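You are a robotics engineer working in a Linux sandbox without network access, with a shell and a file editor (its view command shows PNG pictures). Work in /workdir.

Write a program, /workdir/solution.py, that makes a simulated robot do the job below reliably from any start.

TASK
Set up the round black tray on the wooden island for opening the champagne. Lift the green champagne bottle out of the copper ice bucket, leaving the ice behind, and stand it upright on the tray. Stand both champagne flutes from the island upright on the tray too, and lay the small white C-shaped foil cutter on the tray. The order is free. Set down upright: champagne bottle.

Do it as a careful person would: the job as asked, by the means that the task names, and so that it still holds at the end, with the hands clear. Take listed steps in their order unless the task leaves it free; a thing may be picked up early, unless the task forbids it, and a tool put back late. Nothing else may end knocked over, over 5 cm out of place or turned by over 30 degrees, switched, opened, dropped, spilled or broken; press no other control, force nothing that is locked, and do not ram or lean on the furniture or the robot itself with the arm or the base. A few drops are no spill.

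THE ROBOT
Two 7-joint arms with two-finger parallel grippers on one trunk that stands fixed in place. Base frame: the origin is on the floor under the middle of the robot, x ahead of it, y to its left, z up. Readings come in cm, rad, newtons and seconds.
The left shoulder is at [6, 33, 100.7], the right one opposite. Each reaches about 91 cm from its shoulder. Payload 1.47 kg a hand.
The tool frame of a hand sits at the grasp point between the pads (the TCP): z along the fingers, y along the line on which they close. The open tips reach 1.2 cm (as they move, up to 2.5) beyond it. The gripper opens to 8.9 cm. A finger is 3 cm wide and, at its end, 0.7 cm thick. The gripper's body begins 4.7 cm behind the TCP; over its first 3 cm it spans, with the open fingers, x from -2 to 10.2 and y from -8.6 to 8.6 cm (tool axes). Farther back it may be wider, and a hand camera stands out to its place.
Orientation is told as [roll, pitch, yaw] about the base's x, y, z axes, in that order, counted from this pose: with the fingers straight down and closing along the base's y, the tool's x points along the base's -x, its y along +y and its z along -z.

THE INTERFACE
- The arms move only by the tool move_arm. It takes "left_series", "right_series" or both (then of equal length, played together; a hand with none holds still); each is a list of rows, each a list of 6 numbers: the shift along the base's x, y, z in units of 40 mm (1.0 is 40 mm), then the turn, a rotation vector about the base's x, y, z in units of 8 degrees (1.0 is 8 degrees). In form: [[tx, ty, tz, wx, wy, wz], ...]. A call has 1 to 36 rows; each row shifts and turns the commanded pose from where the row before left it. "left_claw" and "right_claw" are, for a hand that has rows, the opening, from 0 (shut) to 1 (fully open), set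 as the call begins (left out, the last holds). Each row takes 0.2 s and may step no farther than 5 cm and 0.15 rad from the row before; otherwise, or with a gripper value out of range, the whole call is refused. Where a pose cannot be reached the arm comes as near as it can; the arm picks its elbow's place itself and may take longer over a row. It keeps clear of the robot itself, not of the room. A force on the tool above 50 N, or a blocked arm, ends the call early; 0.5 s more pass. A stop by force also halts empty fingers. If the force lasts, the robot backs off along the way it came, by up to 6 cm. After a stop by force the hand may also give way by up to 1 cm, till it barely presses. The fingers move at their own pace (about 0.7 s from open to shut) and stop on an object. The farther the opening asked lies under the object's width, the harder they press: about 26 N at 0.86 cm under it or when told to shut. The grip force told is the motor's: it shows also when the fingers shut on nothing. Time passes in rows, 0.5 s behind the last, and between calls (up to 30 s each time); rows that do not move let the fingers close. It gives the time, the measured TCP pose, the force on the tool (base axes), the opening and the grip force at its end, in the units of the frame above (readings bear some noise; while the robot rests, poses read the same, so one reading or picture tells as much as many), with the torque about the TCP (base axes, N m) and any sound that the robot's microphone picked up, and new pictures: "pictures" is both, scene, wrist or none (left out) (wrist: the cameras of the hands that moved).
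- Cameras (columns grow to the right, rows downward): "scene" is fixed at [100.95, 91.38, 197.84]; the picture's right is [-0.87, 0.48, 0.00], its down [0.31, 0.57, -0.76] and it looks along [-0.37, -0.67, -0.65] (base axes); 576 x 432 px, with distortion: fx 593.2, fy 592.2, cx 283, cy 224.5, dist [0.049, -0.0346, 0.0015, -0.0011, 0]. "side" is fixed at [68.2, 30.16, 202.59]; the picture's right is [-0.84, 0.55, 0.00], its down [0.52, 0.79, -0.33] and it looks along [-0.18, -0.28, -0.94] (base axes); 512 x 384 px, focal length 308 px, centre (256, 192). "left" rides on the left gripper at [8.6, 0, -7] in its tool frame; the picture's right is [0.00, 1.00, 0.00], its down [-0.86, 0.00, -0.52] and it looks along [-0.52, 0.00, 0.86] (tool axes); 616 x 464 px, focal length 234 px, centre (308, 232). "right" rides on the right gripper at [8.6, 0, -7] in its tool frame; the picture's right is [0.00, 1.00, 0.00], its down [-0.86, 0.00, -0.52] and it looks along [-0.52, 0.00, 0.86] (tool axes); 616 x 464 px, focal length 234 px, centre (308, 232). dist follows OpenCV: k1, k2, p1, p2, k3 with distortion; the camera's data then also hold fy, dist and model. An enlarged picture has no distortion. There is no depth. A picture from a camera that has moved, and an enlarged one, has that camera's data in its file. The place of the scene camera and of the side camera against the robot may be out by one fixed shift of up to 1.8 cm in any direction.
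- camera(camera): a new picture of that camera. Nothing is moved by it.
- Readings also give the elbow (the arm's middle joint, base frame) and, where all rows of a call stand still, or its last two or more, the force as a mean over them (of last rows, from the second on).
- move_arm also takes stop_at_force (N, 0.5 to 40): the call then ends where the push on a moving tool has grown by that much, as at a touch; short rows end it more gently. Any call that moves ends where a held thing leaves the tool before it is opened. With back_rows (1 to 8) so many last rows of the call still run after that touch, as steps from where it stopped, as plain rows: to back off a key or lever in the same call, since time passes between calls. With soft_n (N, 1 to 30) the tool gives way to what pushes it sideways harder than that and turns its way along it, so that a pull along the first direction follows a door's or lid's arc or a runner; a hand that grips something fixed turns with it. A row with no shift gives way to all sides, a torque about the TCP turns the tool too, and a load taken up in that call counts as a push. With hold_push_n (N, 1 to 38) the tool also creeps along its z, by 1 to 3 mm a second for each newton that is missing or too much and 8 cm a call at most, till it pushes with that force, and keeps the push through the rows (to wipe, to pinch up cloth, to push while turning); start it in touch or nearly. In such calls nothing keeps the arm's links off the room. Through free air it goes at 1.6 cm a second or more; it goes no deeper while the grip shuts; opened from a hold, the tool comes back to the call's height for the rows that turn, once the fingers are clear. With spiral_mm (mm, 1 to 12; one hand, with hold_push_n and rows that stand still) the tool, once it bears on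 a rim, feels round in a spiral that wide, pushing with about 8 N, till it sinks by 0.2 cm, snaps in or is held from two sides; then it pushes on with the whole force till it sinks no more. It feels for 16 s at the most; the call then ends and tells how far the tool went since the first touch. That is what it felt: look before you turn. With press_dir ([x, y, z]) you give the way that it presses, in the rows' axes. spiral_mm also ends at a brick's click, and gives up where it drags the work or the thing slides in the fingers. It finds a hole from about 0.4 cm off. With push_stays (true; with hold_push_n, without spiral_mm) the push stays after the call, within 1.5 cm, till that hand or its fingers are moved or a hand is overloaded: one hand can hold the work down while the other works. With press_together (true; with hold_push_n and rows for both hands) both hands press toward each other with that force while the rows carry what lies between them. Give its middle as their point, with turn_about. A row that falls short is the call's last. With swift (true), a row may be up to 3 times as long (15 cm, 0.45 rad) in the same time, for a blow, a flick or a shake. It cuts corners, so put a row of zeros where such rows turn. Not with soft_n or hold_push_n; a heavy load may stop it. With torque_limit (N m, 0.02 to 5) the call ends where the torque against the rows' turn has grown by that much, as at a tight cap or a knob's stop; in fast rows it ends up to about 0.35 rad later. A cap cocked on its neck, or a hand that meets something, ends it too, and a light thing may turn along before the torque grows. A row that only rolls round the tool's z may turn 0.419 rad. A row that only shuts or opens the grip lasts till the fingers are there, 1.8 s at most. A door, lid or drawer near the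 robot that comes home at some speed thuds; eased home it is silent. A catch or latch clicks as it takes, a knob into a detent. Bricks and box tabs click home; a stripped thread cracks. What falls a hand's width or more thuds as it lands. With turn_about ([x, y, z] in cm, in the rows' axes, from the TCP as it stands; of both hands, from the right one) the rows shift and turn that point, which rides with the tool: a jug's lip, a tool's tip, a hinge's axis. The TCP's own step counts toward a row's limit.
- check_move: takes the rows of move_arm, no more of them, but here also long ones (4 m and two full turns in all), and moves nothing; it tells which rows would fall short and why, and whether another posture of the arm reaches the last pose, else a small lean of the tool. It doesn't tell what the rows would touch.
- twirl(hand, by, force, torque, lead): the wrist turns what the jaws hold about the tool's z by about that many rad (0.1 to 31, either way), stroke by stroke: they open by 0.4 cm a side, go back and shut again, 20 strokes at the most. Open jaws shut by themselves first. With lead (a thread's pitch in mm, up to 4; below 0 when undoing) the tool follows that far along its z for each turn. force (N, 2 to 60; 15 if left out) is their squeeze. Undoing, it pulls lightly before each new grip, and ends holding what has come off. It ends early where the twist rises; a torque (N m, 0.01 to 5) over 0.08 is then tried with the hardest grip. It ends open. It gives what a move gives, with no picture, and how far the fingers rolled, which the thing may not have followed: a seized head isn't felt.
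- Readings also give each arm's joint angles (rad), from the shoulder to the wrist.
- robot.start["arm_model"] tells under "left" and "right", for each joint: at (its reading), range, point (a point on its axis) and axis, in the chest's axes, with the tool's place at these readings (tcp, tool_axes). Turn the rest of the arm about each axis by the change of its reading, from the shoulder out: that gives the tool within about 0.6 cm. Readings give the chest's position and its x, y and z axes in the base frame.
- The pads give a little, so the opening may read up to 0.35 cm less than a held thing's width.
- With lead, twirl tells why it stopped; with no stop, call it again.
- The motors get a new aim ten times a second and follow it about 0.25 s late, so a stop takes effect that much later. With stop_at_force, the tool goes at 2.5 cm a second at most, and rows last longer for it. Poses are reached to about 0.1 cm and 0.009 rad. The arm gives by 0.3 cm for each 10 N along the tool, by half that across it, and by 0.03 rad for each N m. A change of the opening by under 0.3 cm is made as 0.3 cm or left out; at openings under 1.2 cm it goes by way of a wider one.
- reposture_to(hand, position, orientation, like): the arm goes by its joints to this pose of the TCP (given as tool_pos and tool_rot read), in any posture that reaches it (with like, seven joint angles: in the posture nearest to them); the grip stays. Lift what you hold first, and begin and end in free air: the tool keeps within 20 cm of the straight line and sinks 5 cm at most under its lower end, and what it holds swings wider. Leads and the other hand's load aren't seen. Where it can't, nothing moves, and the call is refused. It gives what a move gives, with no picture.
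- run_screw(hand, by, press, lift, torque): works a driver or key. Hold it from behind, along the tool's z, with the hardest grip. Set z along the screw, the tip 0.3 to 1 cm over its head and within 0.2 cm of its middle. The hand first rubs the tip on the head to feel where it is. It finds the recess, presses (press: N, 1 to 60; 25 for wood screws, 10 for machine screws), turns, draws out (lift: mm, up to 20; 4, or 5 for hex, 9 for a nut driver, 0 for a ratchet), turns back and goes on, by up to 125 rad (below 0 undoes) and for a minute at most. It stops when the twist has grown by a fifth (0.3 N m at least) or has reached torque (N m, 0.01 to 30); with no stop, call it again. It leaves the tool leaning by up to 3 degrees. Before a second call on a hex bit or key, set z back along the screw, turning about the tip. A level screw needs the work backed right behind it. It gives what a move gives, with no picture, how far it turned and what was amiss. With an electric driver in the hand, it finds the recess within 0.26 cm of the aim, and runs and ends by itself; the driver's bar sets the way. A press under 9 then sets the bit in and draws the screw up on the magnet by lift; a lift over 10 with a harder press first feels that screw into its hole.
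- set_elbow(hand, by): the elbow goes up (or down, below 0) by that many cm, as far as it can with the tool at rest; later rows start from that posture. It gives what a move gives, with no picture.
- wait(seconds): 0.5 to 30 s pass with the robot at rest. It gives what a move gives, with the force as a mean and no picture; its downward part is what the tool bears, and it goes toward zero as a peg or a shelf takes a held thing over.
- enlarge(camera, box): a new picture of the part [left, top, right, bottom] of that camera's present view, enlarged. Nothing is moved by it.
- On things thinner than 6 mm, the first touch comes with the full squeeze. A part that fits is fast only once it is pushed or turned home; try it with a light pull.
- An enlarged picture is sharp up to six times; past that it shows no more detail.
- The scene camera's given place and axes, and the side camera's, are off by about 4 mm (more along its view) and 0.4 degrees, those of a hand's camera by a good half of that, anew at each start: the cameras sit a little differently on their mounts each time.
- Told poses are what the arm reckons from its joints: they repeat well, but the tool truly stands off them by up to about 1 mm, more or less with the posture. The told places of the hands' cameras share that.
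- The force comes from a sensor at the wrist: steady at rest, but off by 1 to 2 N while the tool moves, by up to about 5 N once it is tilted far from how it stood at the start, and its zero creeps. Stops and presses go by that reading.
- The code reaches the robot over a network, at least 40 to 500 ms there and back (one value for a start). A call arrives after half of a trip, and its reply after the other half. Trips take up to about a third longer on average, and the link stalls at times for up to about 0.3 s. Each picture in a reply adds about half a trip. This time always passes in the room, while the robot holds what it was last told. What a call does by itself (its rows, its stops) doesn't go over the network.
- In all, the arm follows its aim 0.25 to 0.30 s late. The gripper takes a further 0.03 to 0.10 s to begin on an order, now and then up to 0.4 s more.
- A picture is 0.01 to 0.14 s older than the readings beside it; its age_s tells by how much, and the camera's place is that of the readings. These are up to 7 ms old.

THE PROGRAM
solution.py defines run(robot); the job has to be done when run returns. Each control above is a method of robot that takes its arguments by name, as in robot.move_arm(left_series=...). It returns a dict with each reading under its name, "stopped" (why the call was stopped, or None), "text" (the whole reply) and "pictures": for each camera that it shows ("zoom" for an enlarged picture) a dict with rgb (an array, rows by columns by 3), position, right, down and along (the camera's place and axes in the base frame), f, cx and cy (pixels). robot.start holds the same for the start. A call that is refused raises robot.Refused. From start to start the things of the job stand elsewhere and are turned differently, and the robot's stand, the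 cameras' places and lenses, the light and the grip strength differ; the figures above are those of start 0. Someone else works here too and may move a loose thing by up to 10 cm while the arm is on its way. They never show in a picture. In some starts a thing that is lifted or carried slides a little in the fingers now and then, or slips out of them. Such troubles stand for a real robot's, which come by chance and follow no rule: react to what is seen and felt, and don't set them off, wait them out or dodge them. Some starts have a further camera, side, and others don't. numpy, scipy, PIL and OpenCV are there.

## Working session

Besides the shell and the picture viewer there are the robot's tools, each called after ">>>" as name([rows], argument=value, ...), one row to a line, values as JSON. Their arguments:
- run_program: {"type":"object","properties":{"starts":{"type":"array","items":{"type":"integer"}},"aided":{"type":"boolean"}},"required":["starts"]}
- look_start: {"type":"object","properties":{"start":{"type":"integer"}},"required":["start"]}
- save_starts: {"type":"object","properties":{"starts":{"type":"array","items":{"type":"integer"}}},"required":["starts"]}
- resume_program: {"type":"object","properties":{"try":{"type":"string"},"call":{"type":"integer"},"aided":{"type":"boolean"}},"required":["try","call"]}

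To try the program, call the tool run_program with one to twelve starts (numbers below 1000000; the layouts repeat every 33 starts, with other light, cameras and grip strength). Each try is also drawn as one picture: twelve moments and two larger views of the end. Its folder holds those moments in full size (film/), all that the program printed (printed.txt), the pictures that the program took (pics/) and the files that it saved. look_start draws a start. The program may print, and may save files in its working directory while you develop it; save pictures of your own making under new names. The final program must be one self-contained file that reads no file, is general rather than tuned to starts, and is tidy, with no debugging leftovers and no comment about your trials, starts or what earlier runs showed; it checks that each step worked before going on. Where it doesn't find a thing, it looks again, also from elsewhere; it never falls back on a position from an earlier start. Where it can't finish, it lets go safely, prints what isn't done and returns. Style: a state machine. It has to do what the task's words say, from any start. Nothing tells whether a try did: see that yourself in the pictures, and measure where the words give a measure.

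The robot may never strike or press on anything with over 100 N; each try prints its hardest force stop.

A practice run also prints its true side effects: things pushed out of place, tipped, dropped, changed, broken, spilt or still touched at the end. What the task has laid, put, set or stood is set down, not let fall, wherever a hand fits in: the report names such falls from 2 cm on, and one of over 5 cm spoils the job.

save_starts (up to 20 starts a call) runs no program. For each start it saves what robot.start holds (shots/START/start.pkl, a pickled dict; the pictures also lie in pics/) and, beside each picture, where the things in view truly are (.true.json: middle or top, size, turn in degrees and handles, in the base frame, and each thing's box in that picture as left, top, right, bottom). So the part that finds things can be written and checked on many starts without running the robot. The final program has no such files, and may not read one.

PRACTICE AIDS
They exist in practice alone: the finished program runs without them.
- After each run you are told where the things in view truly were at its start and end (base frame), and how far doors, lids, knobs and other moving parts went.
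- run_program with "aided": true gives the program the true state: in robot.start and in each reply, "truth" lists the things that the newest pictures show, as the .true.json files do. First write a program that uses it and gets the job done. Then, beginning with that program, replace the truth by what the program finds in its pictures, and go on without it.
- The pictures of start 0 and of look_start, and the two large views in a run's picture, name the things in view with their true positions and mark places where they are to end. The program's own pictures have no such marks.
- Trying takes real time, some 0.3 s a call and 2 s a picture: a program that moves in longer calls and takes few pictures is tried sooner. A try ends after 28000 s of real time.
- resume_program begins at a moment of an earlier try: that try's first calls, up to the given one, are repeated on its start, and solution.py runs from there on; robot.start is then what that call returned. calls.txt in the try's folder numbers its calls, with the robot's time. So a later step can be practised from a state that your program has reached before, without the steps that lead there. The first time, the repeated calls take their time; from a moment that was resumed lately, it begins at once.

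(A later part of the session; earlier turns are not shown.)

```bash
cd /workdir; cat > /tmp/summ.py <<'E'
import pickle, json, glob, numpy as np, sys
for s in range(0,40):
    try: d=pickle.load(open(f'shots/{s}/start.pkl','rb'))
    except Exception as e: continue
    th={}
    for f in glob.glob(f'shots/{s}/pics/*.true.json'):
        for t in json.load(open(f))['things']:
            th[(t['name'],tuple(t['centre']))]=t
    print('==',s,list(d['pictures']), 'L',d['left_tool_pos'],'R',d['right_tool_pos'], 'chest',d['chest position'], 'scene',d['pictures']['scene']['position'])
    for (n,c),t in sorted(th.items()):
        if n in('ice cube',) or 'ring' in n: continue
        print('   ',n,c,t.get('size'),t.get('yaw'),t.get('tilt'),t.get('foot_top_z'), t.get('now',''))
E
python3 /tmp/summ.py | head -220
```

```text
== 0 ['scene', 'right', 'left', 'side'] L [34.12, 19.22, 122.88] R [37.45, -11.53, 122.93] chest [-0.0, -0.01, 100.68] scene [100.95  91.38 197.84]
    champagne bottle (62.1, -34.0, 112.0) [8.8, 8.8, 30.0] 90.0 0 [97.0, 127.0] 
    champagne flute (56.0, 39.0, 102.3) [7.4, 7.4, 28.6] -168.0 0 [88.0, 116.6] 
    champagne flute (75.4, 37.4, 102.3) [7.4, 7.4, 28.6] -120.0 0 [88.0, 116.6] 
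    copper ice bucket (62.2, -34.3, 99.3) [26.1, 22.4, 22.5] 86.0 0 [88.0, 110.5] 
    foil cutter (54.8, 19.3, 88.6) [5.6, 3.5, 1.1] 90.0 0 [88.0, 89.1] 
    foil cutter jaw (57.8, 18.9, 88.6) None None None None -0.0
    foil hood (62.6, -33.9, 127.3) [4.0, 4.8, 4.3] 90.0 0 [125.1, 129.4] 
    round tray (74.0, 5.0, 89.2) [35.0, 35.0, 2.4] 90.0 0 [88.0, 90.4] 
== 1 ['scene', 'right', 'left', 'side'] L [32.55, 21.81, 122.9] R [37.94, -9.5, 122.99] chest [0.01, -0.02, 100.71] scene [ 89.75 -53.11 190.83]
    champagne bottle (57.0, -39.0, 112.0) [8.8, 8.8, 30.0] 90.0 0 [97.0, 127.0] 
    champagne flute (54.7, 41.0, 102.3) [7.4, 7.4, 28.6] 3.0 0 [88.0, 116.6] 
    champagne flute (87.6, 37.7, 102.3) [7.4, 7.4, 28.6] 33.0 0 [88.0, 116.6] 
    copper ice bucket (57.2, -39.3, 99.3) [26.1, 22.4, 22.5] 86.0 0 [88.0, 110.5] 
    foil cutter (54.5, 24.0, 88.6) [5.6, 3.5, 1.1] -65.0 0 [88.0, 89.1] 
    foil cutter jaw (51.6, 23.1, 88.6) None None None None -0.0
    foil hood (57.6, -38.9, 127.3) [4.0, 4.8, 4.3] 90.0 0 [125.1, 129.4] 
    round tray (69.0, 0.0, 89.2) [35.0, 35.0, 2.4] 90.0 0 [88.0, 90.4] 
== 2 ['scene', 'right', 'left', 'side'] L [27.93, 15.72, 128.41] R [30.98, -8.24, 127.26] chest [0.01, -0.01, 100.69] scene [ 63.29  64.4  186.54]
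    champagne bottle (57.1, -39.0, 112.0) [8.8, 8.8, 30.0] 90.0 0 [97.0, 127.0] 
    champagne flute (64.7, 41.0, 102.3) [7.4, 7.4, 28.6] -59.0 0 [88.0, 116.6] 
    champagne flute (76.5, 33.9, 102.3) [7.4, 7.4, 28.6] 105.0 0 [88.0, 116.6] 
    foil cutter (47.3, 23.5, 88.6) [5.6, 3.5, 1.1] 134.0 0 [88.0, 89.1] 
    foil hood (57.6, -38.9, 127.3) [4.0, 4.8, 4.3] 90.0 0 [125.1, 129.4] 
    round tray (69.0, 0.0, 89.2) [35.0, 35.0, 2.4] 90.0 0 [88.0, 90.4] 
== 3 ['scene', 'right', 'left', 'side'] L [36.61, 13.91, 122.88] R [36.28, -14.71, 122.9] chest [0.01, -0.0, 100.71] scene [107.73 -94.15 194.62]
    champagne bottle (57.0, -44.0, 112.0) [8.8, 8.8, 30.0] 90.0 0 [97.0, 127.0] 
    champagne flute (59.2, 21.2, 102.3) [7.4, 7.4, 28.6] -85.0 0 [88.0, 116.6] 
    champagne flute (76.0, 25.8, 102.3) [7.4, 7.4, 28.6] -118.0 0 [88.0, 116.6] 
    copper ice bucket (57.2, -44.3, 99.3) [26.1, 22.4, 22.5] 86.0 0 [88.0, 110.5] 
    foil cutter (60.8, 31.2, 88.6) [5.6, 3.5, 1.1] -84.0 0 [88.0, 89.1] 
    foil cutter jaw (57.8, 31.3, 88.6) None None None None -0.0
    foil hood (57.6, -43.9, 127.3) [4.0, 4.8, 4.3] 90.0 0 [125.1, 129.4] 
    round tray (69.0, -5.0, 89.2) [35.0, 35.0, 2.4] 90.0 0 [88.0, 90.4] 
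== 4 ['scene', 'right', 'left', 'side'] L [35.18, 17.29, 122.89] R [30.29, -10.55, 125.25] chest [0.01, 0.03, 100.69] scene [122.25 -23.   175.63]
    champagne bottle (57.1, -39.0, 112.0) [8.8, 8.8, 30.0] 90.0 0 [97.0, 127.0] 
    champagne flute (52.8, 34.5, 102.3) [7.4, 7.4, 28.6] -99.0 0 [88.0, 116.6] 
    champagne flute (67.4, 23.9, 102.3) [7.4, 7.4, 28.6] 101.0 0 [88.0, 116.6] 
    foil cutter (47.2, 5.8, 88.6) [5.6, 3.5, 1.1] -1.0 0 [88.0, 89.1] 
    foil cutter jaw (46.8, 2.8, 88.6) None None None None -0.0
    foil hood (57.6, -38.9, 127.3) [4.0, 4.8, 4.3] 90.0 0 [125.1, 129.4] 
    round tray (69.0, 0.0, 89.2) [35.0, 35.0, 2.4] 90.0 0 [88.0, 90.4] 
== 5 ['scene', 'right', 'left', 'side'] L [34.89, 17.82, 122.88] R [30.63, -9.46, 125.98] chest [-0.01, -0.0, 100.71] scene [ 79.81 -79.36 165.61]
    champagne bottle (57.1, -44.0, 112.0) [8.8, 8.8, 30.0] 90.0 0 [97.0, 127.0] 
    champagne flute (51.2, 35.0, 102.3) [7.4, 7.4, 28.6] -89.0 0 [88.0, 116.6] 
    champagne flute (66.7, 33.9, 102.3) [7.4, 7.4, 28.6] -133.0 0 [88.0, 116.6] 
    foil cutter (49.8, 9.3, 88.6) [5.6, 3.5, 1.1] 90.0 0 [88.0, 89.1] 
    foil cutter jaw (52.8, 8.9, 88.6) None None None None -0.0
    foil hood (57.6, -43.9, 127.3) [4.0, 4.8, 4.3] 90.0 0 [125.1, 129.4] 
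    round tray (69.0, -5.0, 89.2) [35.0, 35.0, 2.4] 90.0 0 [88.0, 90.4] 
== 6 ['scene', 'right', 'left', 'side'] L [33.5, 20.27, 122.88] R [30.54, -9.57, 126.62] chest [-0.01, 0.0, 100.7] scene [ 81.97  73.76 171.82]
    champagne bottle (57.1, -39.0, 112.0) [8.8, 8.8, 30.0] 90.0 0 [97.0, 127.0] 
    champagne flute (63.6, 39.1, 102.3) [7.4, 7.4, 28.6] -15.0 0 [88.0, 116.6] 
    champagne flute (78.1, 30.9, 102.3) [7.4, 7.4, 28.6] -138.0 0 [88.0, 116.6] 
    foil cutter (51.4, 36.9, 88.6) [5.6, 3.5, 1.1] -1.0 0 [88.0, 89.1] 
    foil cutter jaw (51.0, 33.9, 88.6) None None None None -0.0
    foil hood (57.6, -38.9, 127.3) [4.0, 4.8, 4.3] 90.0 0 [125.1, 129.4] 
    round tray (69.0, 0.0, 89.2) [35.0, 35.0, 2.4] 90.0 0 [88.0, 90.4] 
== 7 ['scene', 'right', 'left', 'side'] L [28.26, 15.24, 128.45] R [31.45, -6.11, 122.83] chest [-0.0, 0.01, 100.69] scene [ 63.65  68.19 173.94]
    champagne bottle (52.1, -39.0, 112.0) [8.8, 8.8, 30.0] 90.0 0 [97.0, 127.0] 
    champagne flute (57.4, 25.8, 102.3) [7.4, 7.4, 28.6] 113.0 0 [88.0, 116.6] 
    champagne flute (77.2, 31.5, 102.3) [7.4, 7.4, 28.6] 141.0 0 [88.0, 116.6] 
    foil cutter (42.9, 29.6, 88.6) [5.6, 3.5, 1.1] -84.0 1 [88.0, 89.2] 
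    foil cutter jaw (39.9, 29.7, 88.5) None None None None -0.0
    foil hood (52.6, -38.9, 127.3) [4.0, 4.8, 4.3] 90.0 0 [125.1, 129.4] 
    round tray (64.0, 0.0, 89.2) [35.0, 35.0, 2.4] 90.0 0 [88.0, 90.4] 
== 8 ['scene', 'right', 'left', 'side'] L [28.61, 14.5, 130.24] R [30.33, -10.42, 126.03] chest [-0.02, 0.0, 100.7] scene [ 57.49  65.12 183.37]
    champagne bottle (62.1, -39.0, 112.0) [8.8, 8.8, 30.0] 90.0 0 [97.0, 127.0] 
    champagne flute (60.9, 40.8, 102.3) [7.4, 7.4, 28.6] 80.0 0 [88.0, 116.6] 
    champagne flute (83.9, 27.7, 102.3) [7.4, 7.4, 28.6] 31.0 0 [88.0, 116.6] 
    foil cutter (52.6, 24.7, 88.6) [5.6, 3.5, 1.1] -15.0 0 [88.0, 89.1] 
    foil hood (62.6, -38.9, 127.3) [4.0, 4.8, 4.3] 90.0 0 [125.1, 129.4] 
    round tray (74.0, 0.0, 89.2) [35.0, 35.0, 2.4] 90.0 0 [88.0, 90.4] 
== 9 ['scene', 'right', 'left', 'side'] L [34.69, 18.18, 122.9] R [30.92, -8.3, 129.06] chest [-0.0, 0.0, 100.71] scene [ 91.25  67.22 163.09]
    champagne bottle (57.1, -44.0, 112.0) [8.8, 8.8, 30.0] 90.0 0 [97.0, 127.0] 
    champagne flute (51.2, 22.8, 102.3) [7.4, 7.4, 28.6] -61.0 0 [88.0, 116.6] 
    champagne flute (73.4, 33.5, 102.3) [7.4, 7.4, 28.6] 50.0 0 [88.0, 116.6] 
    foil cutter (62.1, 27.8, 88.6) [5.6, 3.5, 1.1] -53.0 0 [88.0, 89.1] 
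    foil cutter jaw (59.5, 26.4, 88.6) None None None None -0.0
    foil hood (57.6, -43.9, 127.3) [4.0, 4.8, 4.3] 90.0 0 [125.1, 129.4] 
    round tray (69.0, -5.0, 89.2) [35.0, 35.0, 2.4] 90.0 0 [88.0, 90.4] 
== 10 ['scene', 'right', 'left', 'side'] L [35.46, 16.6, 126.4] R [36.67, -13.7, 125.18] chest [-0.0, -0.01, 100.7] scene [113.6   32.91 186.03]
    champagne bottle (52.1, -44.0, 112.0) [8.8, 8.8, 30.0] 90.0 0 [97.0, 127.0] 
    champagne flute (57.3, 31.7, 102.3) [7.4, 7.4, 28.6] -129.0 0 [88.0, 116.6] 
    champagne flute (89.8, 16.4, 102.3) [7.4, 7.4, 28.6] -109.0 0 [88.0, 116.6] 
    copper ice bucket (52.2, -44.3, 99.3) [26.1, 22.4, 22.5] 86.0 0 [88.0, 110.5] 
    foil cutter (56.4, 21.7, 88.6) [5.6, 3.5, 1.1] 137.0 0 [88.0, 89.1] 
    foil cutter jaw (58.7, 23.6, 88.6) None None None None -0.0
    foil hood (52.6, -43.9, 127.3) [4.0, 4.8, 4.3] 90.0 0 [125.1, 129.4] 
    round tray (64.0, -5.0, 89.2) [35.0, 35.0, 2.4] 90.0 0 [88.0, 90.4] 
== 11 ['scene', 'right', 'left', 'side'] L [31.58, 5.02, 127.41] R [32.16, -22.27, 122.91] chest [0.01, -0.0, 100.72] scene [ 67.32  59.82 164.54]
    champagne bottle (37.1, -59.0, 112.0) [8.8, 8.8, 30.0] 90.0 0 [97.0, 127.0] 
    champagne flute (31.6, 16.9, 102.3) [7.4, 7.4, 28.6] -99.0 0 [88.0, 116.6] 
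    champagne flute (70.5, 15.2, 102.3) [7.4, 7.4, 28.6] -36.0 0 [88.0, 116.6] 
    copper ice bucket (37.2, -59.3, 99.3) [26.1, 22.4, 22.5] 86.0 0 [88.0, 110.5] 
    foil cutter (33.9, 2.3, 88.6) [5.6, 3.5, 1.1] -102.0 0 [88.0, 89.1] 
    foil cutter jaw (31.1, 3.4, 88.6) None None None None -0.0
    foil hood (37.6, -58.9, 127.3) [4.0, 4.8, 4.3] 90.0 0 [125.1, 129.4] 
    round tray (49.0, -20.0, 89.2) [35.0, 35.0, 2.4] 90.0 0 [88.0, 90.4] 
== 12 ['scene', 'right', 'left', 'side'] L [28.2, 15.19, 132.12] R [29.17, -13.21, 130.29] chest [0.0, 0.0, 100.69] scene [101.95 -79.45 163.34]
    champagne bottle (57.1, -44.0, 112.0) [8.8, 8.8, 30.0] 90.0 0 [97.0, 127.0] 
    champagne flute (67.2, 34.4, 102.3) [7.4, 7.4, 28.6] 170.0 0 [88.0, 116.6] 
    champagne flute (94.7, 24.8, 102.3) [7.4, 7.4, 28.6] -127.0 0 [88.0, 116.6] 
    foil cutter (47.5, 8.7, 88.6) [5.6, 3.5, 1.1] 72.0 0 [88.0, 89.1] 
    foil hood (57.6, -43.9, 127.3) [4.0, 4.8, 4.3] 90.0 0 [125.1, 129.4] 
    round tray (69.0, -5.0, 89.2) [35.0, 35.0, 2.4] 90.0 0 [88.0, 90.4] 
== 13 ['scene', 'right', 'left', 'side'] L [26.13, 18.57, 133.45] R [31.44, -6.25, 126.36] chest [-0.01, -0.01, 100.7] scene [ 59.41 -72.83 168.45]
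    champagne bottle (62.0, -34.0, 112.0) [8.8, 8.8, 30.0] 90.0 0 [97.0, 127.0] 
    champagne flute (53.8, 35.1, 102.3) [7.4, 7.4, 28.6] -93.0 0 [88.0, 116.6] 
    champagne flute (71.6, 44.6, 102.3) [7.4, 7.4, 28.6] 107.0 0 [88.0, 116.6] 
    foil cutter (56.9, 27.3, 88.6) [5.6, 3.5, 1.1] -170.0 0 [88.0, 89.1] 
    foil hood (62.6, -33.9, 127.3) [4.0, 4.8, 4.3] 90.0 0 [125.1, 129.4] 
    round tray (74.0, 5.0, 89.2) [35.0, 35.0, 2.4] 90.0 0 [88.0, 90.4] 
== 14 ['scene', 'right', 'left', 'side'] L [28.33, 14.95, 128.38] R [29.8, -11.71, 129.67] chest [0.01, -0.0, 100.7] scene [ 45.19 -76.85 177.34]
    champagne bottle (57.1, -49.0, 112.0) [8.8, 8.8, 30.0] 90.0 0 [97.0, 127.0] 
    champagne flute (59.7, 16.8, 102.3) [7.4, 7.4, 28.6] -104.0 0 [88.0, 116.6] 
    champagne flute (73.9, 31.5, 102.3) [7.4, 7.4, 28.6] 10.0 0 [88.0, 116.6] 
    foil cutter (47.3, 25.6, 88.6) [5.6, 3.5, 1.1] -113.0 1 [88.0, 89.2] 
    foil cutter jaw (44.8, 27.1, 88.5) None None None None -0.0
    round tray (69.0, -10.0, 89.2) [35.0, 35.0, 2.4] 90.0 0 [88.0, 90.4] 
== 15 ['scene', 'right', 'left', 'side'] L [30.53, 9.76, 129.58] R [35.07, -17.56, 122.83] chest [-0.02, -0.01, 100.7] scene [ 83.62  30.12 190.49]
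    champagne bottle (42.1, -54.0, 112.0) [8.8, 8.8, 30.0] 90.0 0 [97.0, 127.0] 
    champagne flute (64.3, 22.7, 102.3) [7.4, 7.4, 28.6] -133.0 0 [88.0, 116.6] 
    champagne flute (78.9, 16.9, 102.3) [7.4, 7.4, 28.6] -40.0 0 [88.0, 116.6] 
    copper ice bucket (42.2, -54.3, 99.3) [26.1, 22.4, 22.5] 86.0 0 [88.0, 110.5] 
    foil cutter (33.7, 8.6, 88.6) [5.6, 3.5, 1.1] 50.0 0 [88.0, 89.1] 
    foil cutter jaw (35.7, 6.4, 88.6) None None None None -0.0
    foil hood (42.6, -53.9, 127.3) [4.0, 4.8, 4.3] 90.0 0 [125.1, 129.4] 
    round tray (54.0, -15.0, 89.2) [35.0, 35.0, 2.4] 90.0 0 [88.0, 90.4] 
== 16 ['scene', 'right', 'left', 'side'] L [34.28, 18.87, 122.89] R [29.79, -11.91, 125.96] chest [0.01, 0.0, 100.7] scene [ 37.97  56.73 190.64]
    champagne bottle (57.1, -39.0, 112.0) [8.8, 8.8, 30.0] 90.0 0 [97.0, 127.0] 
    champagne flute (55.0, 40.2, 102.3) [7.4, 7.4, 28.6] -146.0 0 [88.0, 116.6] 
    champagne flute (90.3, 36.2, 102.3) [7.4, 7.4, 28.6] 90.0 0 [88.0, 116.6] 
    foil cutter (47.1, 10.3, 88.6) [5.6, 3.5, 1.1] 106.0 0 [88.0, 89.1] 
    foil cutter jaw (50.0, 10.7, 88.6) None None None None -0.0
    foil hood (57.6, -38.9, 127.3) [4.0, 4.8, 4.3] 90.0 0 [125.1, 129.4] 
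    round tray (69.0, 0.0, 89.2) [35.0, 35.0, 2.4] 90.0 0 [88.0, 90.4] 
== 17 ['scene', 'right', 'left', 'side'] L [24.93, 20.05, 130.59] R [38.68, -5.96, 122.84] chest [-0.02, -0.02, 100.71] scene [139.47  -5.06 160.99]
    champagne bottle (57.1, -34.0, 112.0) [8.8, 8.8, 30.0] 90.0 0 [97.0, 127.0] 
    champagne flute (54.5, 30.5, 102.3) [7.4, 7.4, 28.6] -163.0 0 [88.0, 116.6] 
    champagne flute (66.9, 45.0, 102.3) [7.4, 7.4, 28.6] -56.0 0 [88.0, 116.6] 
    copper ice bucket (57.2, -34.3, 99.3) [26.1, 22.4, 22.5] 86.0 0 [88.0, 110.5] 
    foil cutter (58.6, 40.6, 88.6) [5.6, 3.5, 1.1] -89.0 0 [88.0, 89.1] 
    foil hood (57.6, -33.9, 127.3) [4.0, 4.8, 4.3] 90.0 0 [125.1, 129.4] 
    round tray (69.0, 5.0, 89.2) [35.0, 35.0, 2.4] 90.0 0 [88.0, 90.4] 
== 18 ['scene', 'right', 'left', 'side'] L [29.13, 13.35, 128.76] R [30.35, -10.34, 126.5] chest [-0.0, 0.01, 100.68] scene [ 87.31 -65.09 184.47]
    champagne bottle (52.0, -39.0, 112.0) [8.8, 8.8, 30.0] 90.0 0 [97.0, 127.0] 
    champagne flute (54.3, 32.9, 102.3) [7.4, 7.4, 28.6] -54.0 0 [88.0, 116.6] 
    champagne flute (89.6, 21.0, 102.3) [7.4, 7.4, 28.6] 21.0 0 [88.0, 116.6] 
    foil cutter (44.5, 37.3, 88.6) [5.6, 3.5, 1.1] -132.0 0 [88.0, 89.1] 
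    foil hood (52.6, -38.9, 127.3) [4.0, 4.8, 4.3] 90.0 0 [125.1, 129.4] 
    round tray (64.0, 0.0, 89.2) [35.0, 35.0, 2.4] 90.0 0 [88.0, 90.4] 
== 19 ['scene', 'right', 'left', 'side'] L [34.84, 17.83, 122.95] R [37.34, -11.88, 122.93] chest [-0.0, -0.01, 100.71] scene [101.62 -61.88 176.17]
    champagne bottle (57.1, -44.0, 112.0) [8.8, 8.8, 30.0] 90.0 0 [97.0, 127.0] 
    champagne flute (69.0, 33.2, 102.3) [7.4, 7.4, 28.6] 85.0 0 [88.0, 116.6] 
    champagne flute (73.7, 18.2, 102.3) [7.4, 7.4, 28.6] 169.0 0 [88.0, 116.6] 
    foil cutter (59.4, 21.2, 88.6) [5.6, 3.5, 1.1] 83.0 0 [88.0, 89.1] 
    foil cutter jaw (62.2, 20.4, 88.6) None None None None -0.0
    foil hood (57.6, -43.9, 127.3) [4.0, 4.8, 4.3] 90.0 0 [125.1, 129.4] 
    round tray (69.0, -5.0, 89.2) [35.0, 35.0, 2.4] 90.0 0 [88.0, 90.4] 
== 20 ['scene', 'right', 'left', 'side'] L [28.84, 14.06, 129.71] R [30.07, -11.08, 129.77] chest [-0.02, 0.01, 100.71] scene [ 82.27 -77.03 169.07]
    champagne bottle (62.1, -44.0, 112.0) [8.8, 8.8, 30.0] 90.0 0 [97.0, 127.0] 
    champagne flute (65.4, 20.4, 102.3) [7.4, 7.4, 28.6] -128.0 0 [88.0, 116.6] 
    champagne flute (81.4, 35.2, 102.3) [7.4, 7.4, 28.6] 117.0 0 [88.0, 116.6] 
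    foil cutter (56.9, 34.6, 88.6) [5.6, 3.5, 1.1] -75.0 0 [88.0, 89.1] 
    round tray (74.0, -5.0, 89.2) [35.0, 35.0, 2.4] 90.0 0 [88.0, 90.4] 
== 21 ['scene', 'right', 'left', 'side'] L [26.97, 17.35, 132.83] R [37.1, -12.51, 122.89] chest [0.0, 0.01, 100.69] scene [ 85.86 -60.25 180.4 ]
    champagne bottle (62.1, -39.0, 112.0) [8.8, 8.8, 30.0] 90.0 0 [97.0, 127.0] 
    champagne flute (60.8, 34.7, 102.3) [7.4, 7.4, 28.6] 102.0 0 [88.0, 116.6] 
    champagne flute (73.4, 36.3, 102.3) [7.4, 7.4, 28.6] 45.0 0 [88.0, 116.6] 
    copper ice bucket (62.2, -39.3, 99.3) [26.1, 22.4, 22.5] 86.0 0 [88.0, 110.5] 
    foil cutter (53.4, 23.5, 88.6) [5.6, 3.5, 1.1] -80.0 0 [88.0, 89.1] 
    foil hood (62.6, -38.9, 127.3) [4.0, 4.8, 4.3] 90.0 0 [125.1, 129.4] 
    round tray (74.0, 0.0, 89.2) [35.0, 35.0, 2.4] 90.0 0 [88.0, 90.4] 
== 22 ['scene', 'right', 'left', 'side'] L [33.25, 20.51, 126.22] R [37.2, -12.16, 122.92] chest [0.0, -0.01, 100.72] scene [101.16 -69.3  166.07]
    champagne bottle (57.1, -34.0, 112.0) [8.8, 8.8, 30.0] 90.0 0 [97.0, 127.0] 
    champagne flute (61.1, 36.0, 102.3) [7.4, 7.4, 28.6] 148.0 0 [88.0, 116.6] 
    champagne flute (87.4, 39.1, 102.3) [7.4, 7.4, 28.6] 11.0 0 [88.0, 116.6] 
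    copper ice bucket (57.2, -34.3, 99.3) [26.1, 22.4, 22.5] 86.0 0 [88.0, 110.5] 
    foil cutter (47.5, 29.8, 88.6) [5.6, 3.5, 1.1] -174.0 0 [88.0, 89.1] 
    foil cutter jaw (47.6, 32.8, 88.6) None None None None -0.0
    foil hood (57.6, -33.9, 127.3) [4.0, 4.8, 4.3] 90.0 0 [125.1, 129.4] 
    round tray (69.0, 5.0, 89.2) [35.0, 35.0, 2.4] 90.0 0 [88.0, 90.4] 
== 23 ['scene', 'right', 'left', 'side'] L [37.16, 12.37, 122.94] R [34.06, -19.33, 122.89] chest [-0.0, -0.0, 100.69] scene [ 88.91  46.69 169.61]
    champagne bottle (37.1, -49.0, 112.0) [8.8, 8.8, 30.0] 90.0 0 [97.0, 127.0] 
    champagne flute (32.7, 17.8, 102.3) [7.4, 7.4, 28.6] -158.0 0 [88.0, 116.6] 
    champagne flute (75.2, 14.4, 102.3) [7.4, 7.4, 28.6] 67.0 0 [88.0, 116.6] 
    copper ice bucket (37.2, -49.3, 99.3) [26.1, 22.4, 22.5] 86.0 0 [88.0, 110.5] 
    foil cutter (27.4, -2.4, 88.6) [5.6, 3.5, 1.1] 79.0 0 [88.0, 89.1] 
    foil cutter jaw (30.3, -3.4, 88.6) None None None None -0.0
    foil hood (37.6, -48.9, 127.3) [4.0, 4.8, 4.3] 90.0 0 [125.1, 129.4] 
    round tray (49.0, -10.0, 89.2) [35.0, 35.0, 2.4] 90.0 0 [88.0, 90.4] 
== 24 ['scene', 'right', 'left', 'side'] L [32.09, 22.48, 122.91] R [30.35, -10.43, 127.14] chest [-0.01, 0.0, 100.69] scene [ 80.9   76.48 160.15]
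    champagne bottle (57.1, -39.0, 112.0) [8.8, 8.8, 30.0] 90.0 0 [97.0, 127.0] 
    champagne flute (63.9, 30.7, 102.3) [7.4, 7.4, 28.6] -92.0 0 [88.0, 116.6] 
    champagne flute (79.9, 33.8, 102.3) [7.4, 7.4, 28.6] -84.0 0 [88.0, 116.6] 
    foil cutter (52.7, 35.6, 88.6) [5.6, 3.5, 1.1] -27.0 0 [88.0, 89.1] 
    foil cutter jaw (51.0, 33.1, 88.6) None None None None -0.0
    foil hood (57.6, -38.9, 127.3) [4.0, 4.8, 4.3] 90.0 0 [125.1, 129.4] 
    round tray (69.0, 0.0, 89.2) [35.0, 35.0, 2.4] 90.0 0 [88.0, 90.4] 
== 25 ['scene', 'right', 'left', 'side'] L [28.28, 15.08, 128.47] R [38.16, -9.04, 122.81] chest [-0.02, 0.0, 100.69] scene [ 20.1   66.55 170.43]
    champagne bottle (57.1, -39.0, 112.0) [8.8, 8.8, 30.0] 90.0 0 [97.0, 127.0] 
    champagne flute (58.2, 38.8, 102.3) [7.4, 7.4, 28.6] 4.0 0 [88.0, 116.6] 
    champagne flute (79.5, 28.6, 102.3) [7.4, 7.4, 28.6] 158.0 0 [88.0, 116.6] 
    copper ice bucket (57.2, -39.3, 99.3) [26.1, 22.4, 22.5] 86.0 0 [88.0, 110.5] 
    foil cutter (62.7, 29.0, 88.6) [5.6, 3.5, 1.1] 53.0 0 [88.0, 89.1] 
    foil hood (57.6, -38.9, 127.3) [4.0, 4.8, 4.3] 90.0 0 [125.1, 129.4] 
    round tray (69.0, 0.0, 89.2) [35.0, 35.0, 2.4] 90.0 0 [88.0, 90.4] 
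== 26 ['scene', 'right', 'left', 'side'] L [26.32, 18.35, 131.34] R [36.91, -13.23, 122.97] chest [0.01, -0.0, 100.7] scene [ 74.35 -78.58 162.29]
    champagne bottle (52.1, -39.0, 112.0) [8.8, 8.8, 30.0] 90.0 0 [97.0, 127.0] 
    champagne flute (44.9, 36.9, 102.3) [7.4, 7.4, 28.6] -56.0 0 [88.0, 116.6] 
    champagne flute (66.8, 31.1, 102.3) [7.4, 7.4, 28.6] 79.0 0 [88.0, 116.6] 
    copper ice bucket (52.2, -39.3, 99.3) [26.1, 22.4, 22.5] 86.0 0 [88.0, 110.5] 
    foil cutter (43.2, 26.6, 88.6) [5.6, 3.5, 1.1] -74.0 0 [88.0, 89.1] 
    foil hood (52.6, -38.9, 127.3) [4.0, 4.8, 4.3] 90.0 0 [125.1, 129.4] 
    round tray (64.0, 0.0, 89.2) [35.0, 35.0, 2.4] 90.0 0 [88.0, 90.4] 
== 27 ['scene', 'right', 'left', 'side'] L [31.04, 23.9, 122.93] R [31.62, -5.23, 122.9] chest [0.0, 0.01, 100.72] scene [120.77 -50.96 165.15]
    champagne bottle (57.1, -34.0, 112.0) [8.8, 8.8, 30.0] 90.0 0 [97.0, 127.0] 
    champagne flute (60.4, 46.2, 102.3) [7.4, 7.4, 28.6] -51.0 0 [88.0, 116.6] 
    champagne flute (80.9, 42.9, 102.3) [7.4, 7.4, 28.6] -148.0 0 [88.0, 116.6] Exception ignored on flushing sys.stdout:
BrokenPipeError: [Errno 32] Broken pipe
```

```bash
cd /workdir; python3 /tmp/summ.py > /tmp/summ.txt; sed -n '218,400p' /tmp/summ.txt | grep -v hood | grep -v jaw | cut -c1-150
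cat > /tmp/mont.py <<'E'
import pickle, sys, numpy as np, cv2
cam=sys.argv[1]; starts=[int(x) for x in sys.argv[3:]]
ims=[]
for s in starts:
    d=pickle.load(open(f'/workdir/shots/{s}/start.pkl','rb'))
    if cam in d['pictures']:
        im=d['pictures'][cam]['rgb'][:,:,::-1].copy()
    else: im=np.zeros((384,512,3),np.uint8)
    im=cv2.resize(im,(512,384),interpolation=cv2.INTER_AREA)
    cv2.putText(im,str(s),(5,25),0,0.9,(0,255,255),2)
    ims.append(im)
while len(ims)%3: ims.append(ims[0]*0)
cv2.imwrite(sys.argv[2],np.vstack([np.hstack(ims[i:i+3]) for i in range(0,len(ims),3)]))
E
mkdir -p /tmp/v; python3 /tmp/mont.py scene /tmp/v/a.png 1 2 3 4 5 6 7 8 9 10 11 12
```

```text
    champagne bottle (57.1, -34.0, 112.0) [8.8, 8.8, 30.0] 90.0 0 [97.0, 127.0] 
    champagne flute (60.4, 46.2, 102.3) [7.4, 7.4, 28.6] -51.0 0 [88.0, 116.6] 
    champagne flute (80.9, 42.9, 102.3) [7.4, 7.4, 28.6] -148.0 0 [88.0, 116.6] 
    foil cutter (56.1, 30.0, 88.6) [5.6, 3.5, 1.1] 5.0 0 [88.0, 89.1] 
    round tray (69.0, 5.0, 89.2) [35.0, 35.0, 2.4] 90.0 0 [88.0, 90.4] 
== 28 ['scene', 'right', 'left', 'side'] L [34.04, 19.33, 127.29] R [29.17, -13.33, 127.3] chest [-0.0, 0.0, 100.71] scene [ 77.77 -58.5  185.74]
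    champagne bottle (52.1, -44.0, 112.0) [8.8, 8.8, 30.0] 90.0 0 [97.0, 127.0] 
    champagne flute (46.6, 25.2, 102.3) [7.4, 7.4, 28.6] -141.0 0 [88.0, 116.6] 
    champagne flute (73.1, 33.8, 102.3) [7.4, 7.4, 28.6] -157.0 0 [88.0, 116.6] 
    foil cutter (66.0, 17.6, 88.6) [5.6, 3.5, 1.1] 43.0 0 [88.0, 89.1] 
    round tray (64.0, -5.0, 89.2) [35.0, 35.0, 2.4] 90.0 0 [88.0, 90.4] 
== 29 ['scene', 'right', 'left', 'side'] L [27.26, 16.9, 131.57] R [30.33, -10.43, 125.79] chest [-0.01, -0.02, 100.72] scene [ 66.76 -69.89 177.51]
    champagne bottle (52.1, -39.0, 112.0) [8.8, 8.8, 30.0] 90.0 0 [97.0, 127.0] 
    champagne flute (48.7, 36.1, 102.3) [7.4, 7.4, 28.6] 66.0 0 [88.0, 116.6] 
    champagne flute (60.1, 27.0, 102.3) [7.4, 7.4, 28.6] 51.0 0 [88.0, 116.6] 
    foil cutter (46.9, 26.7, 88.6) [5.6, 3.5, 1.1] -160.0 0 [88.0, 89.1] 
    round tray (64.0, 0.0, 89.2) [35.0, 35.0, 2.4] 90.0 0 [88.0, 90.4] 
== 30 ['scene', 'right', 'left', 'side'] L [32.58, 21.71, 122.88] R [38.76, -56.04, 122.84] chest [-0.01, -0.0, 100.69] scene [120.   -41.05 184.06]
    champagne bottle (62.1, -34.0, 112.0) [8.8, 8.8, 30.0] 90.0 0 [97.0, 127.0] 
    champagne flute (73.2, 36.5, 102.3) [7.4, 7.4, 28.6] -74.0 0 [88.0, 116.6] 
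    champagne flute (85.2, 33.1, 102.3) [7.4, 7.4, 28.6] -119.0 0 [88.0, 116.6] 
    copper ice bucket (62.2, -34.3, 99.3) [26.1, 22.4, 22.5] 86.0 0 [88.0, 110.5] 
    foil cutter (54.8, 19.3, 88.6) [5.6, 3.5, 1.1] 90.0 0 [88.0, 89.1] 
    round tray (74.0, 5.0, 89.2) [35.0, 35.0, 2.4] 90.0 0 [88.0, 90.4] 
== 31 ['scene', 'right', 'left', 'side'] L [30.01, 11.12, 130.56] R [30.65, -9.37, 128.53] chest [-0.01, 0.01, 100.69] scene [ 74.87 -75.78 172.28]
    champagne bottle (62.1, -44.0, 112.0) [8.8, 8.8, 30.0] 90.0 0 [97.0, 127.0] 
    champagne flute (72.1, 23.3, 102.3) [7.4, 7.4, 28.6] -8.0 0 [88.0, 116.6] 
    champagne flute (86.5, 33.8, 102.3) [7.4, 7.4, 28.6] -174.0 0 [88.0, 116.6] 
    foil cutter (57.1, 18.5, 88.6) [5.6, 3.5, 1.1] 117.0 0 [88.0, 89.1] 
    round tray (74.0, -5.0, 89.2) [35.0, 35.0, 2.4] 90.0 0 [88.0, 90.4] 
== 32 ['scene', 'right', 'left', 'side'] L [32.79, 21.44, 128.0] R [31.66, -5.36, 122.92] chest [0.01, 0.01, 100.7] scene [ 86.52 -54.92 180.8 ]
    champagne bottle (57.1, -34.0, 112.0) [8.8, 8.8, 30.0] 90.0 0 [97.0, 127.0] 
    champagne flute (48.9, 29.8, 102.3) [7.4, 7.4, 28.6] -44.0 0 [88.0, 116.6] 
    champagne flute (71.0, 30.5, 102.3) [7.4, 7.4, 28.6] -146.0 0 [88.0, 116.6] 
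    foil cutter (50.7, 40.4, 88.6) [5.6, 3.5, 1.1] -115.0 0 [88.0, 89.1] 
    round tray (69.0, 5.0, 89.2) [35.0, 35.0, 2.4] 90.0 0 [88.0, 90.4] 
== 33 ['scene', 'right', 'left', 'side'] L [32.3, 22.03, 128.48] R [38.76, -5.61, 122.86] chest [0.02, -0.01, 100.69] scene [ 69.79  66.92 181.02]
    champagne bottle (62.1, -34.0, 112.0) [8.8, 8.8, 30.0] 90.0 0 [97.0, 127.0] 
    champagne flute (56.0, 39.0, 102.3) [7.4, 7.4, 28.6] -168.0 0 [88.0, 116.6] 
    champagne flute (75.4, 37.4, 102.3) [7.4, 7.4, 28.6] -120.0 0 [88.0, 116.6] 
    copper ice bucket (62.2, -34.3, 99.3) [26.1, 22.4, 22.5] 86.0 0 [88.0, 110.5] 
    foil cutter (54.8, 19.3, 88.6) [5.6, 3.5, 1.1] 90.0 0 [88.0, 89.1] 
    round tray (74.0, 5.0, 89.2) [35.0, 35.0, 2.4] 90.0 0 [88.0, 90.4] 
== 34 ['scene', 'right', 'left', 'side'] L [28.24, 15.18, 126.23] R [38.25, -8.33, 122.86] chest [-0.0, 0.01, 100.7] scene [128.5  -18.48 181.38]
    champagne bottle (57.1, -39.0, 112.0) [8.8, 8.8, 30.0] 90.0 0 [97.0, 127.0] 
    champagne flute (54.7, 41.0, 102.3) [7.4, 7.4, 28.6] 3.0 0 [88.0, 116.6] 
    champagne flute (87.6, 37.7, 102.3) [7.4, 7.4, 28.6] 33.0 0 [88.0, 116.6] 
    copper ice bucket (57.2, -39.3, 99.3) [26.1, 22.4, 22.5] 86.0 0 [88.0, 110.5] 
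    foil cutter (54.5, 24.0, 88.6) [5.6, 3.5, 1.1] -65.0 0 [88.0, 89.1] 
    round tray (69.0, 0.0, 89.2) [35.0, 35.0, 2.4] 90.0 0 [88.0, 90.4] 
== 35 ['scene', 'right', 'left', 'side'] L [34.47, 18.59, 122.9] R [31.55, -5.57, 122.91] chest [-0.0, -0.0, 100.7] scene [ 71.01 -80.02 166.32]
    champagne bottle (57.1, -39.0, 112.0) [8.8, 8.8, 30.0] 90.0 0 [97.0, 127.0] 
    champagne flute (64.7, 41.0, 102.3) [7.4, 7.4, 28.6] -59.0 0 [88.0, 116.6] 
    champagne flute (76.5, 33.9, 102.3) [7.4, 7.4, 28.6] 105.0 0 [88.0, 116.6] 
    foil cutter (47.3, 23.5, 88.6) [5.6, 3.5, 1.1] 134.0 0 [88.0, 89.1] 
    round tray (69.0, 0.0, 89.2) [35.0, 35.0, 2.4] 90.0 0 [88.0, 90.4] 
== 36 ['scene', 'right', 'left', 'side'] L [28.94, 13.69, 128.85] R [30.3, -10.58, 126.43] chest [0.01, -0.01, 100.7] scene [116.13 -60.11 162.3 ]
    champagne bottle (57.1, -44.0, 112.0) [8.8, 8.8, 30.0] 90.0 0 [97.0, 127.0] 
    champagne flute (59.2, 21.2, 102.3) [7.4, 7.4, 28.6] -85.0 0 [88.0, 116.6] 
    champagne flute (76.0, 25.8, 102.3) [7.4, 7.4, 28.6] -118.0 0 [88.0, 116.6] 
    foil cutter (60.8, 31.2, 88.6) [5.6, 3.5, 1.1] -84.0 0 [88.0, 89.1] 
    round tray (69.0, -5.0, 89.2) [35.0, 35.0, 2.4] 90.0 0 [88.0, 90.4] 
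== 37 ['scene', 'right', 'left', 'side'] L [36.03, 15.28, 122.9] R [36.3, -14.67, 122.91] chest [0.01, 0.01, 100.7] scene [101.97 -70.27 157.44]
    champagne bottle (57.1, -39.0, 112.0) [8.8, 8.8, 30.0] 90.0 0 [97.0, 127.0] 
    champagne flute (52.8, 34.5, 102.3) [7.4, 7.4, 28.6] -99.0 0 [88.0, 116.6] 
    champagne flute (67.4, 23.9, 102.3) [7.4, 7.4, 28.6] 101.0 0 [88.0, 116.6] 
    copper ice bucket (57.2, -39.3, 99.3) [26.1, 22.4, 22.5] 86.0 0 [88.0, 110.5] 
    foil cutter (47.2, 5.8, 88.6) [5.6, 3.5, 1.1] -1.0 0 [88.0, 89.1] 
    round tray (69.0, 0.0, 89.2) [35.0, 35.0, 2.4] 90.0 0 [88.0, 90.4] 
== 38 ['scene', 'right', 'left', 'side'] L [30.11, 10.95, 125.98] R [30.97, -8.28, 127.37] chest [0.01, 0.01, 100.7] scene [ 99.17 -65.57 170.9 ]
    champagne bottle (57.1, -44.0, 112.0) [8.8, 8.8, 30.0] 90.0 0 [97.0, 127.0] 
    champagne flute (51.2, 35.0, 102.3) [7.4, 7.4, 28.6] -89.0 0 [88.0, 116.6] 
    champagne flute (66.7, 33.9, 102.3) [7.4, 7.4, 28.6] -133.0 0 [88.0, 116.6] 
    foil cutter (49.8, 9.3, 88.6) [5.6, 3.5, 1.1] 90.0 0 [88.0, 89.1] 
    round tray (69.0, -5.0, 89.2) [35.0, 35.0, 2.4] 90.0 0 [88.0, 90.4] 
== 39 ['scene', 'right', 'left', 'side'] L [26.31, 18.31, 130.3] R [36.91, -13.01, 122.87] chest [-0.0, -0.0, 100.67] scene [ 80.61 -60.53 183.51]
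    champagne bottle (57.1, -39.0, 112.0) [8.8, 8.8, 30.0] 90.0 0 [97.0, 127.0] 
    champagne flute (63.6, 39.1, 102.3) [7.4, 7.4, 28.6] -15.0 0 [88.0, 116.6] 
    champagne flute (78.1, 30.9, 102.3) [7.4, 7.4, 28.6] -138.0 0 [88.0, 116.6] 
    copper ice bucket (57.2, -39.3, 99.3) [26.1, 22.4, 22.5] 86.0 0 [88.0, 110.5] 
    foil cutter (51.4, 36.9, 88.6) [5.6, 3.5, 1.1] -1.0 0 [88.0, 89.1] 
    round tray (69.0, 0.0, 89.2) [35.0, 35.0, 2.4] 90.0 0 [88.0, 90.4] 
```

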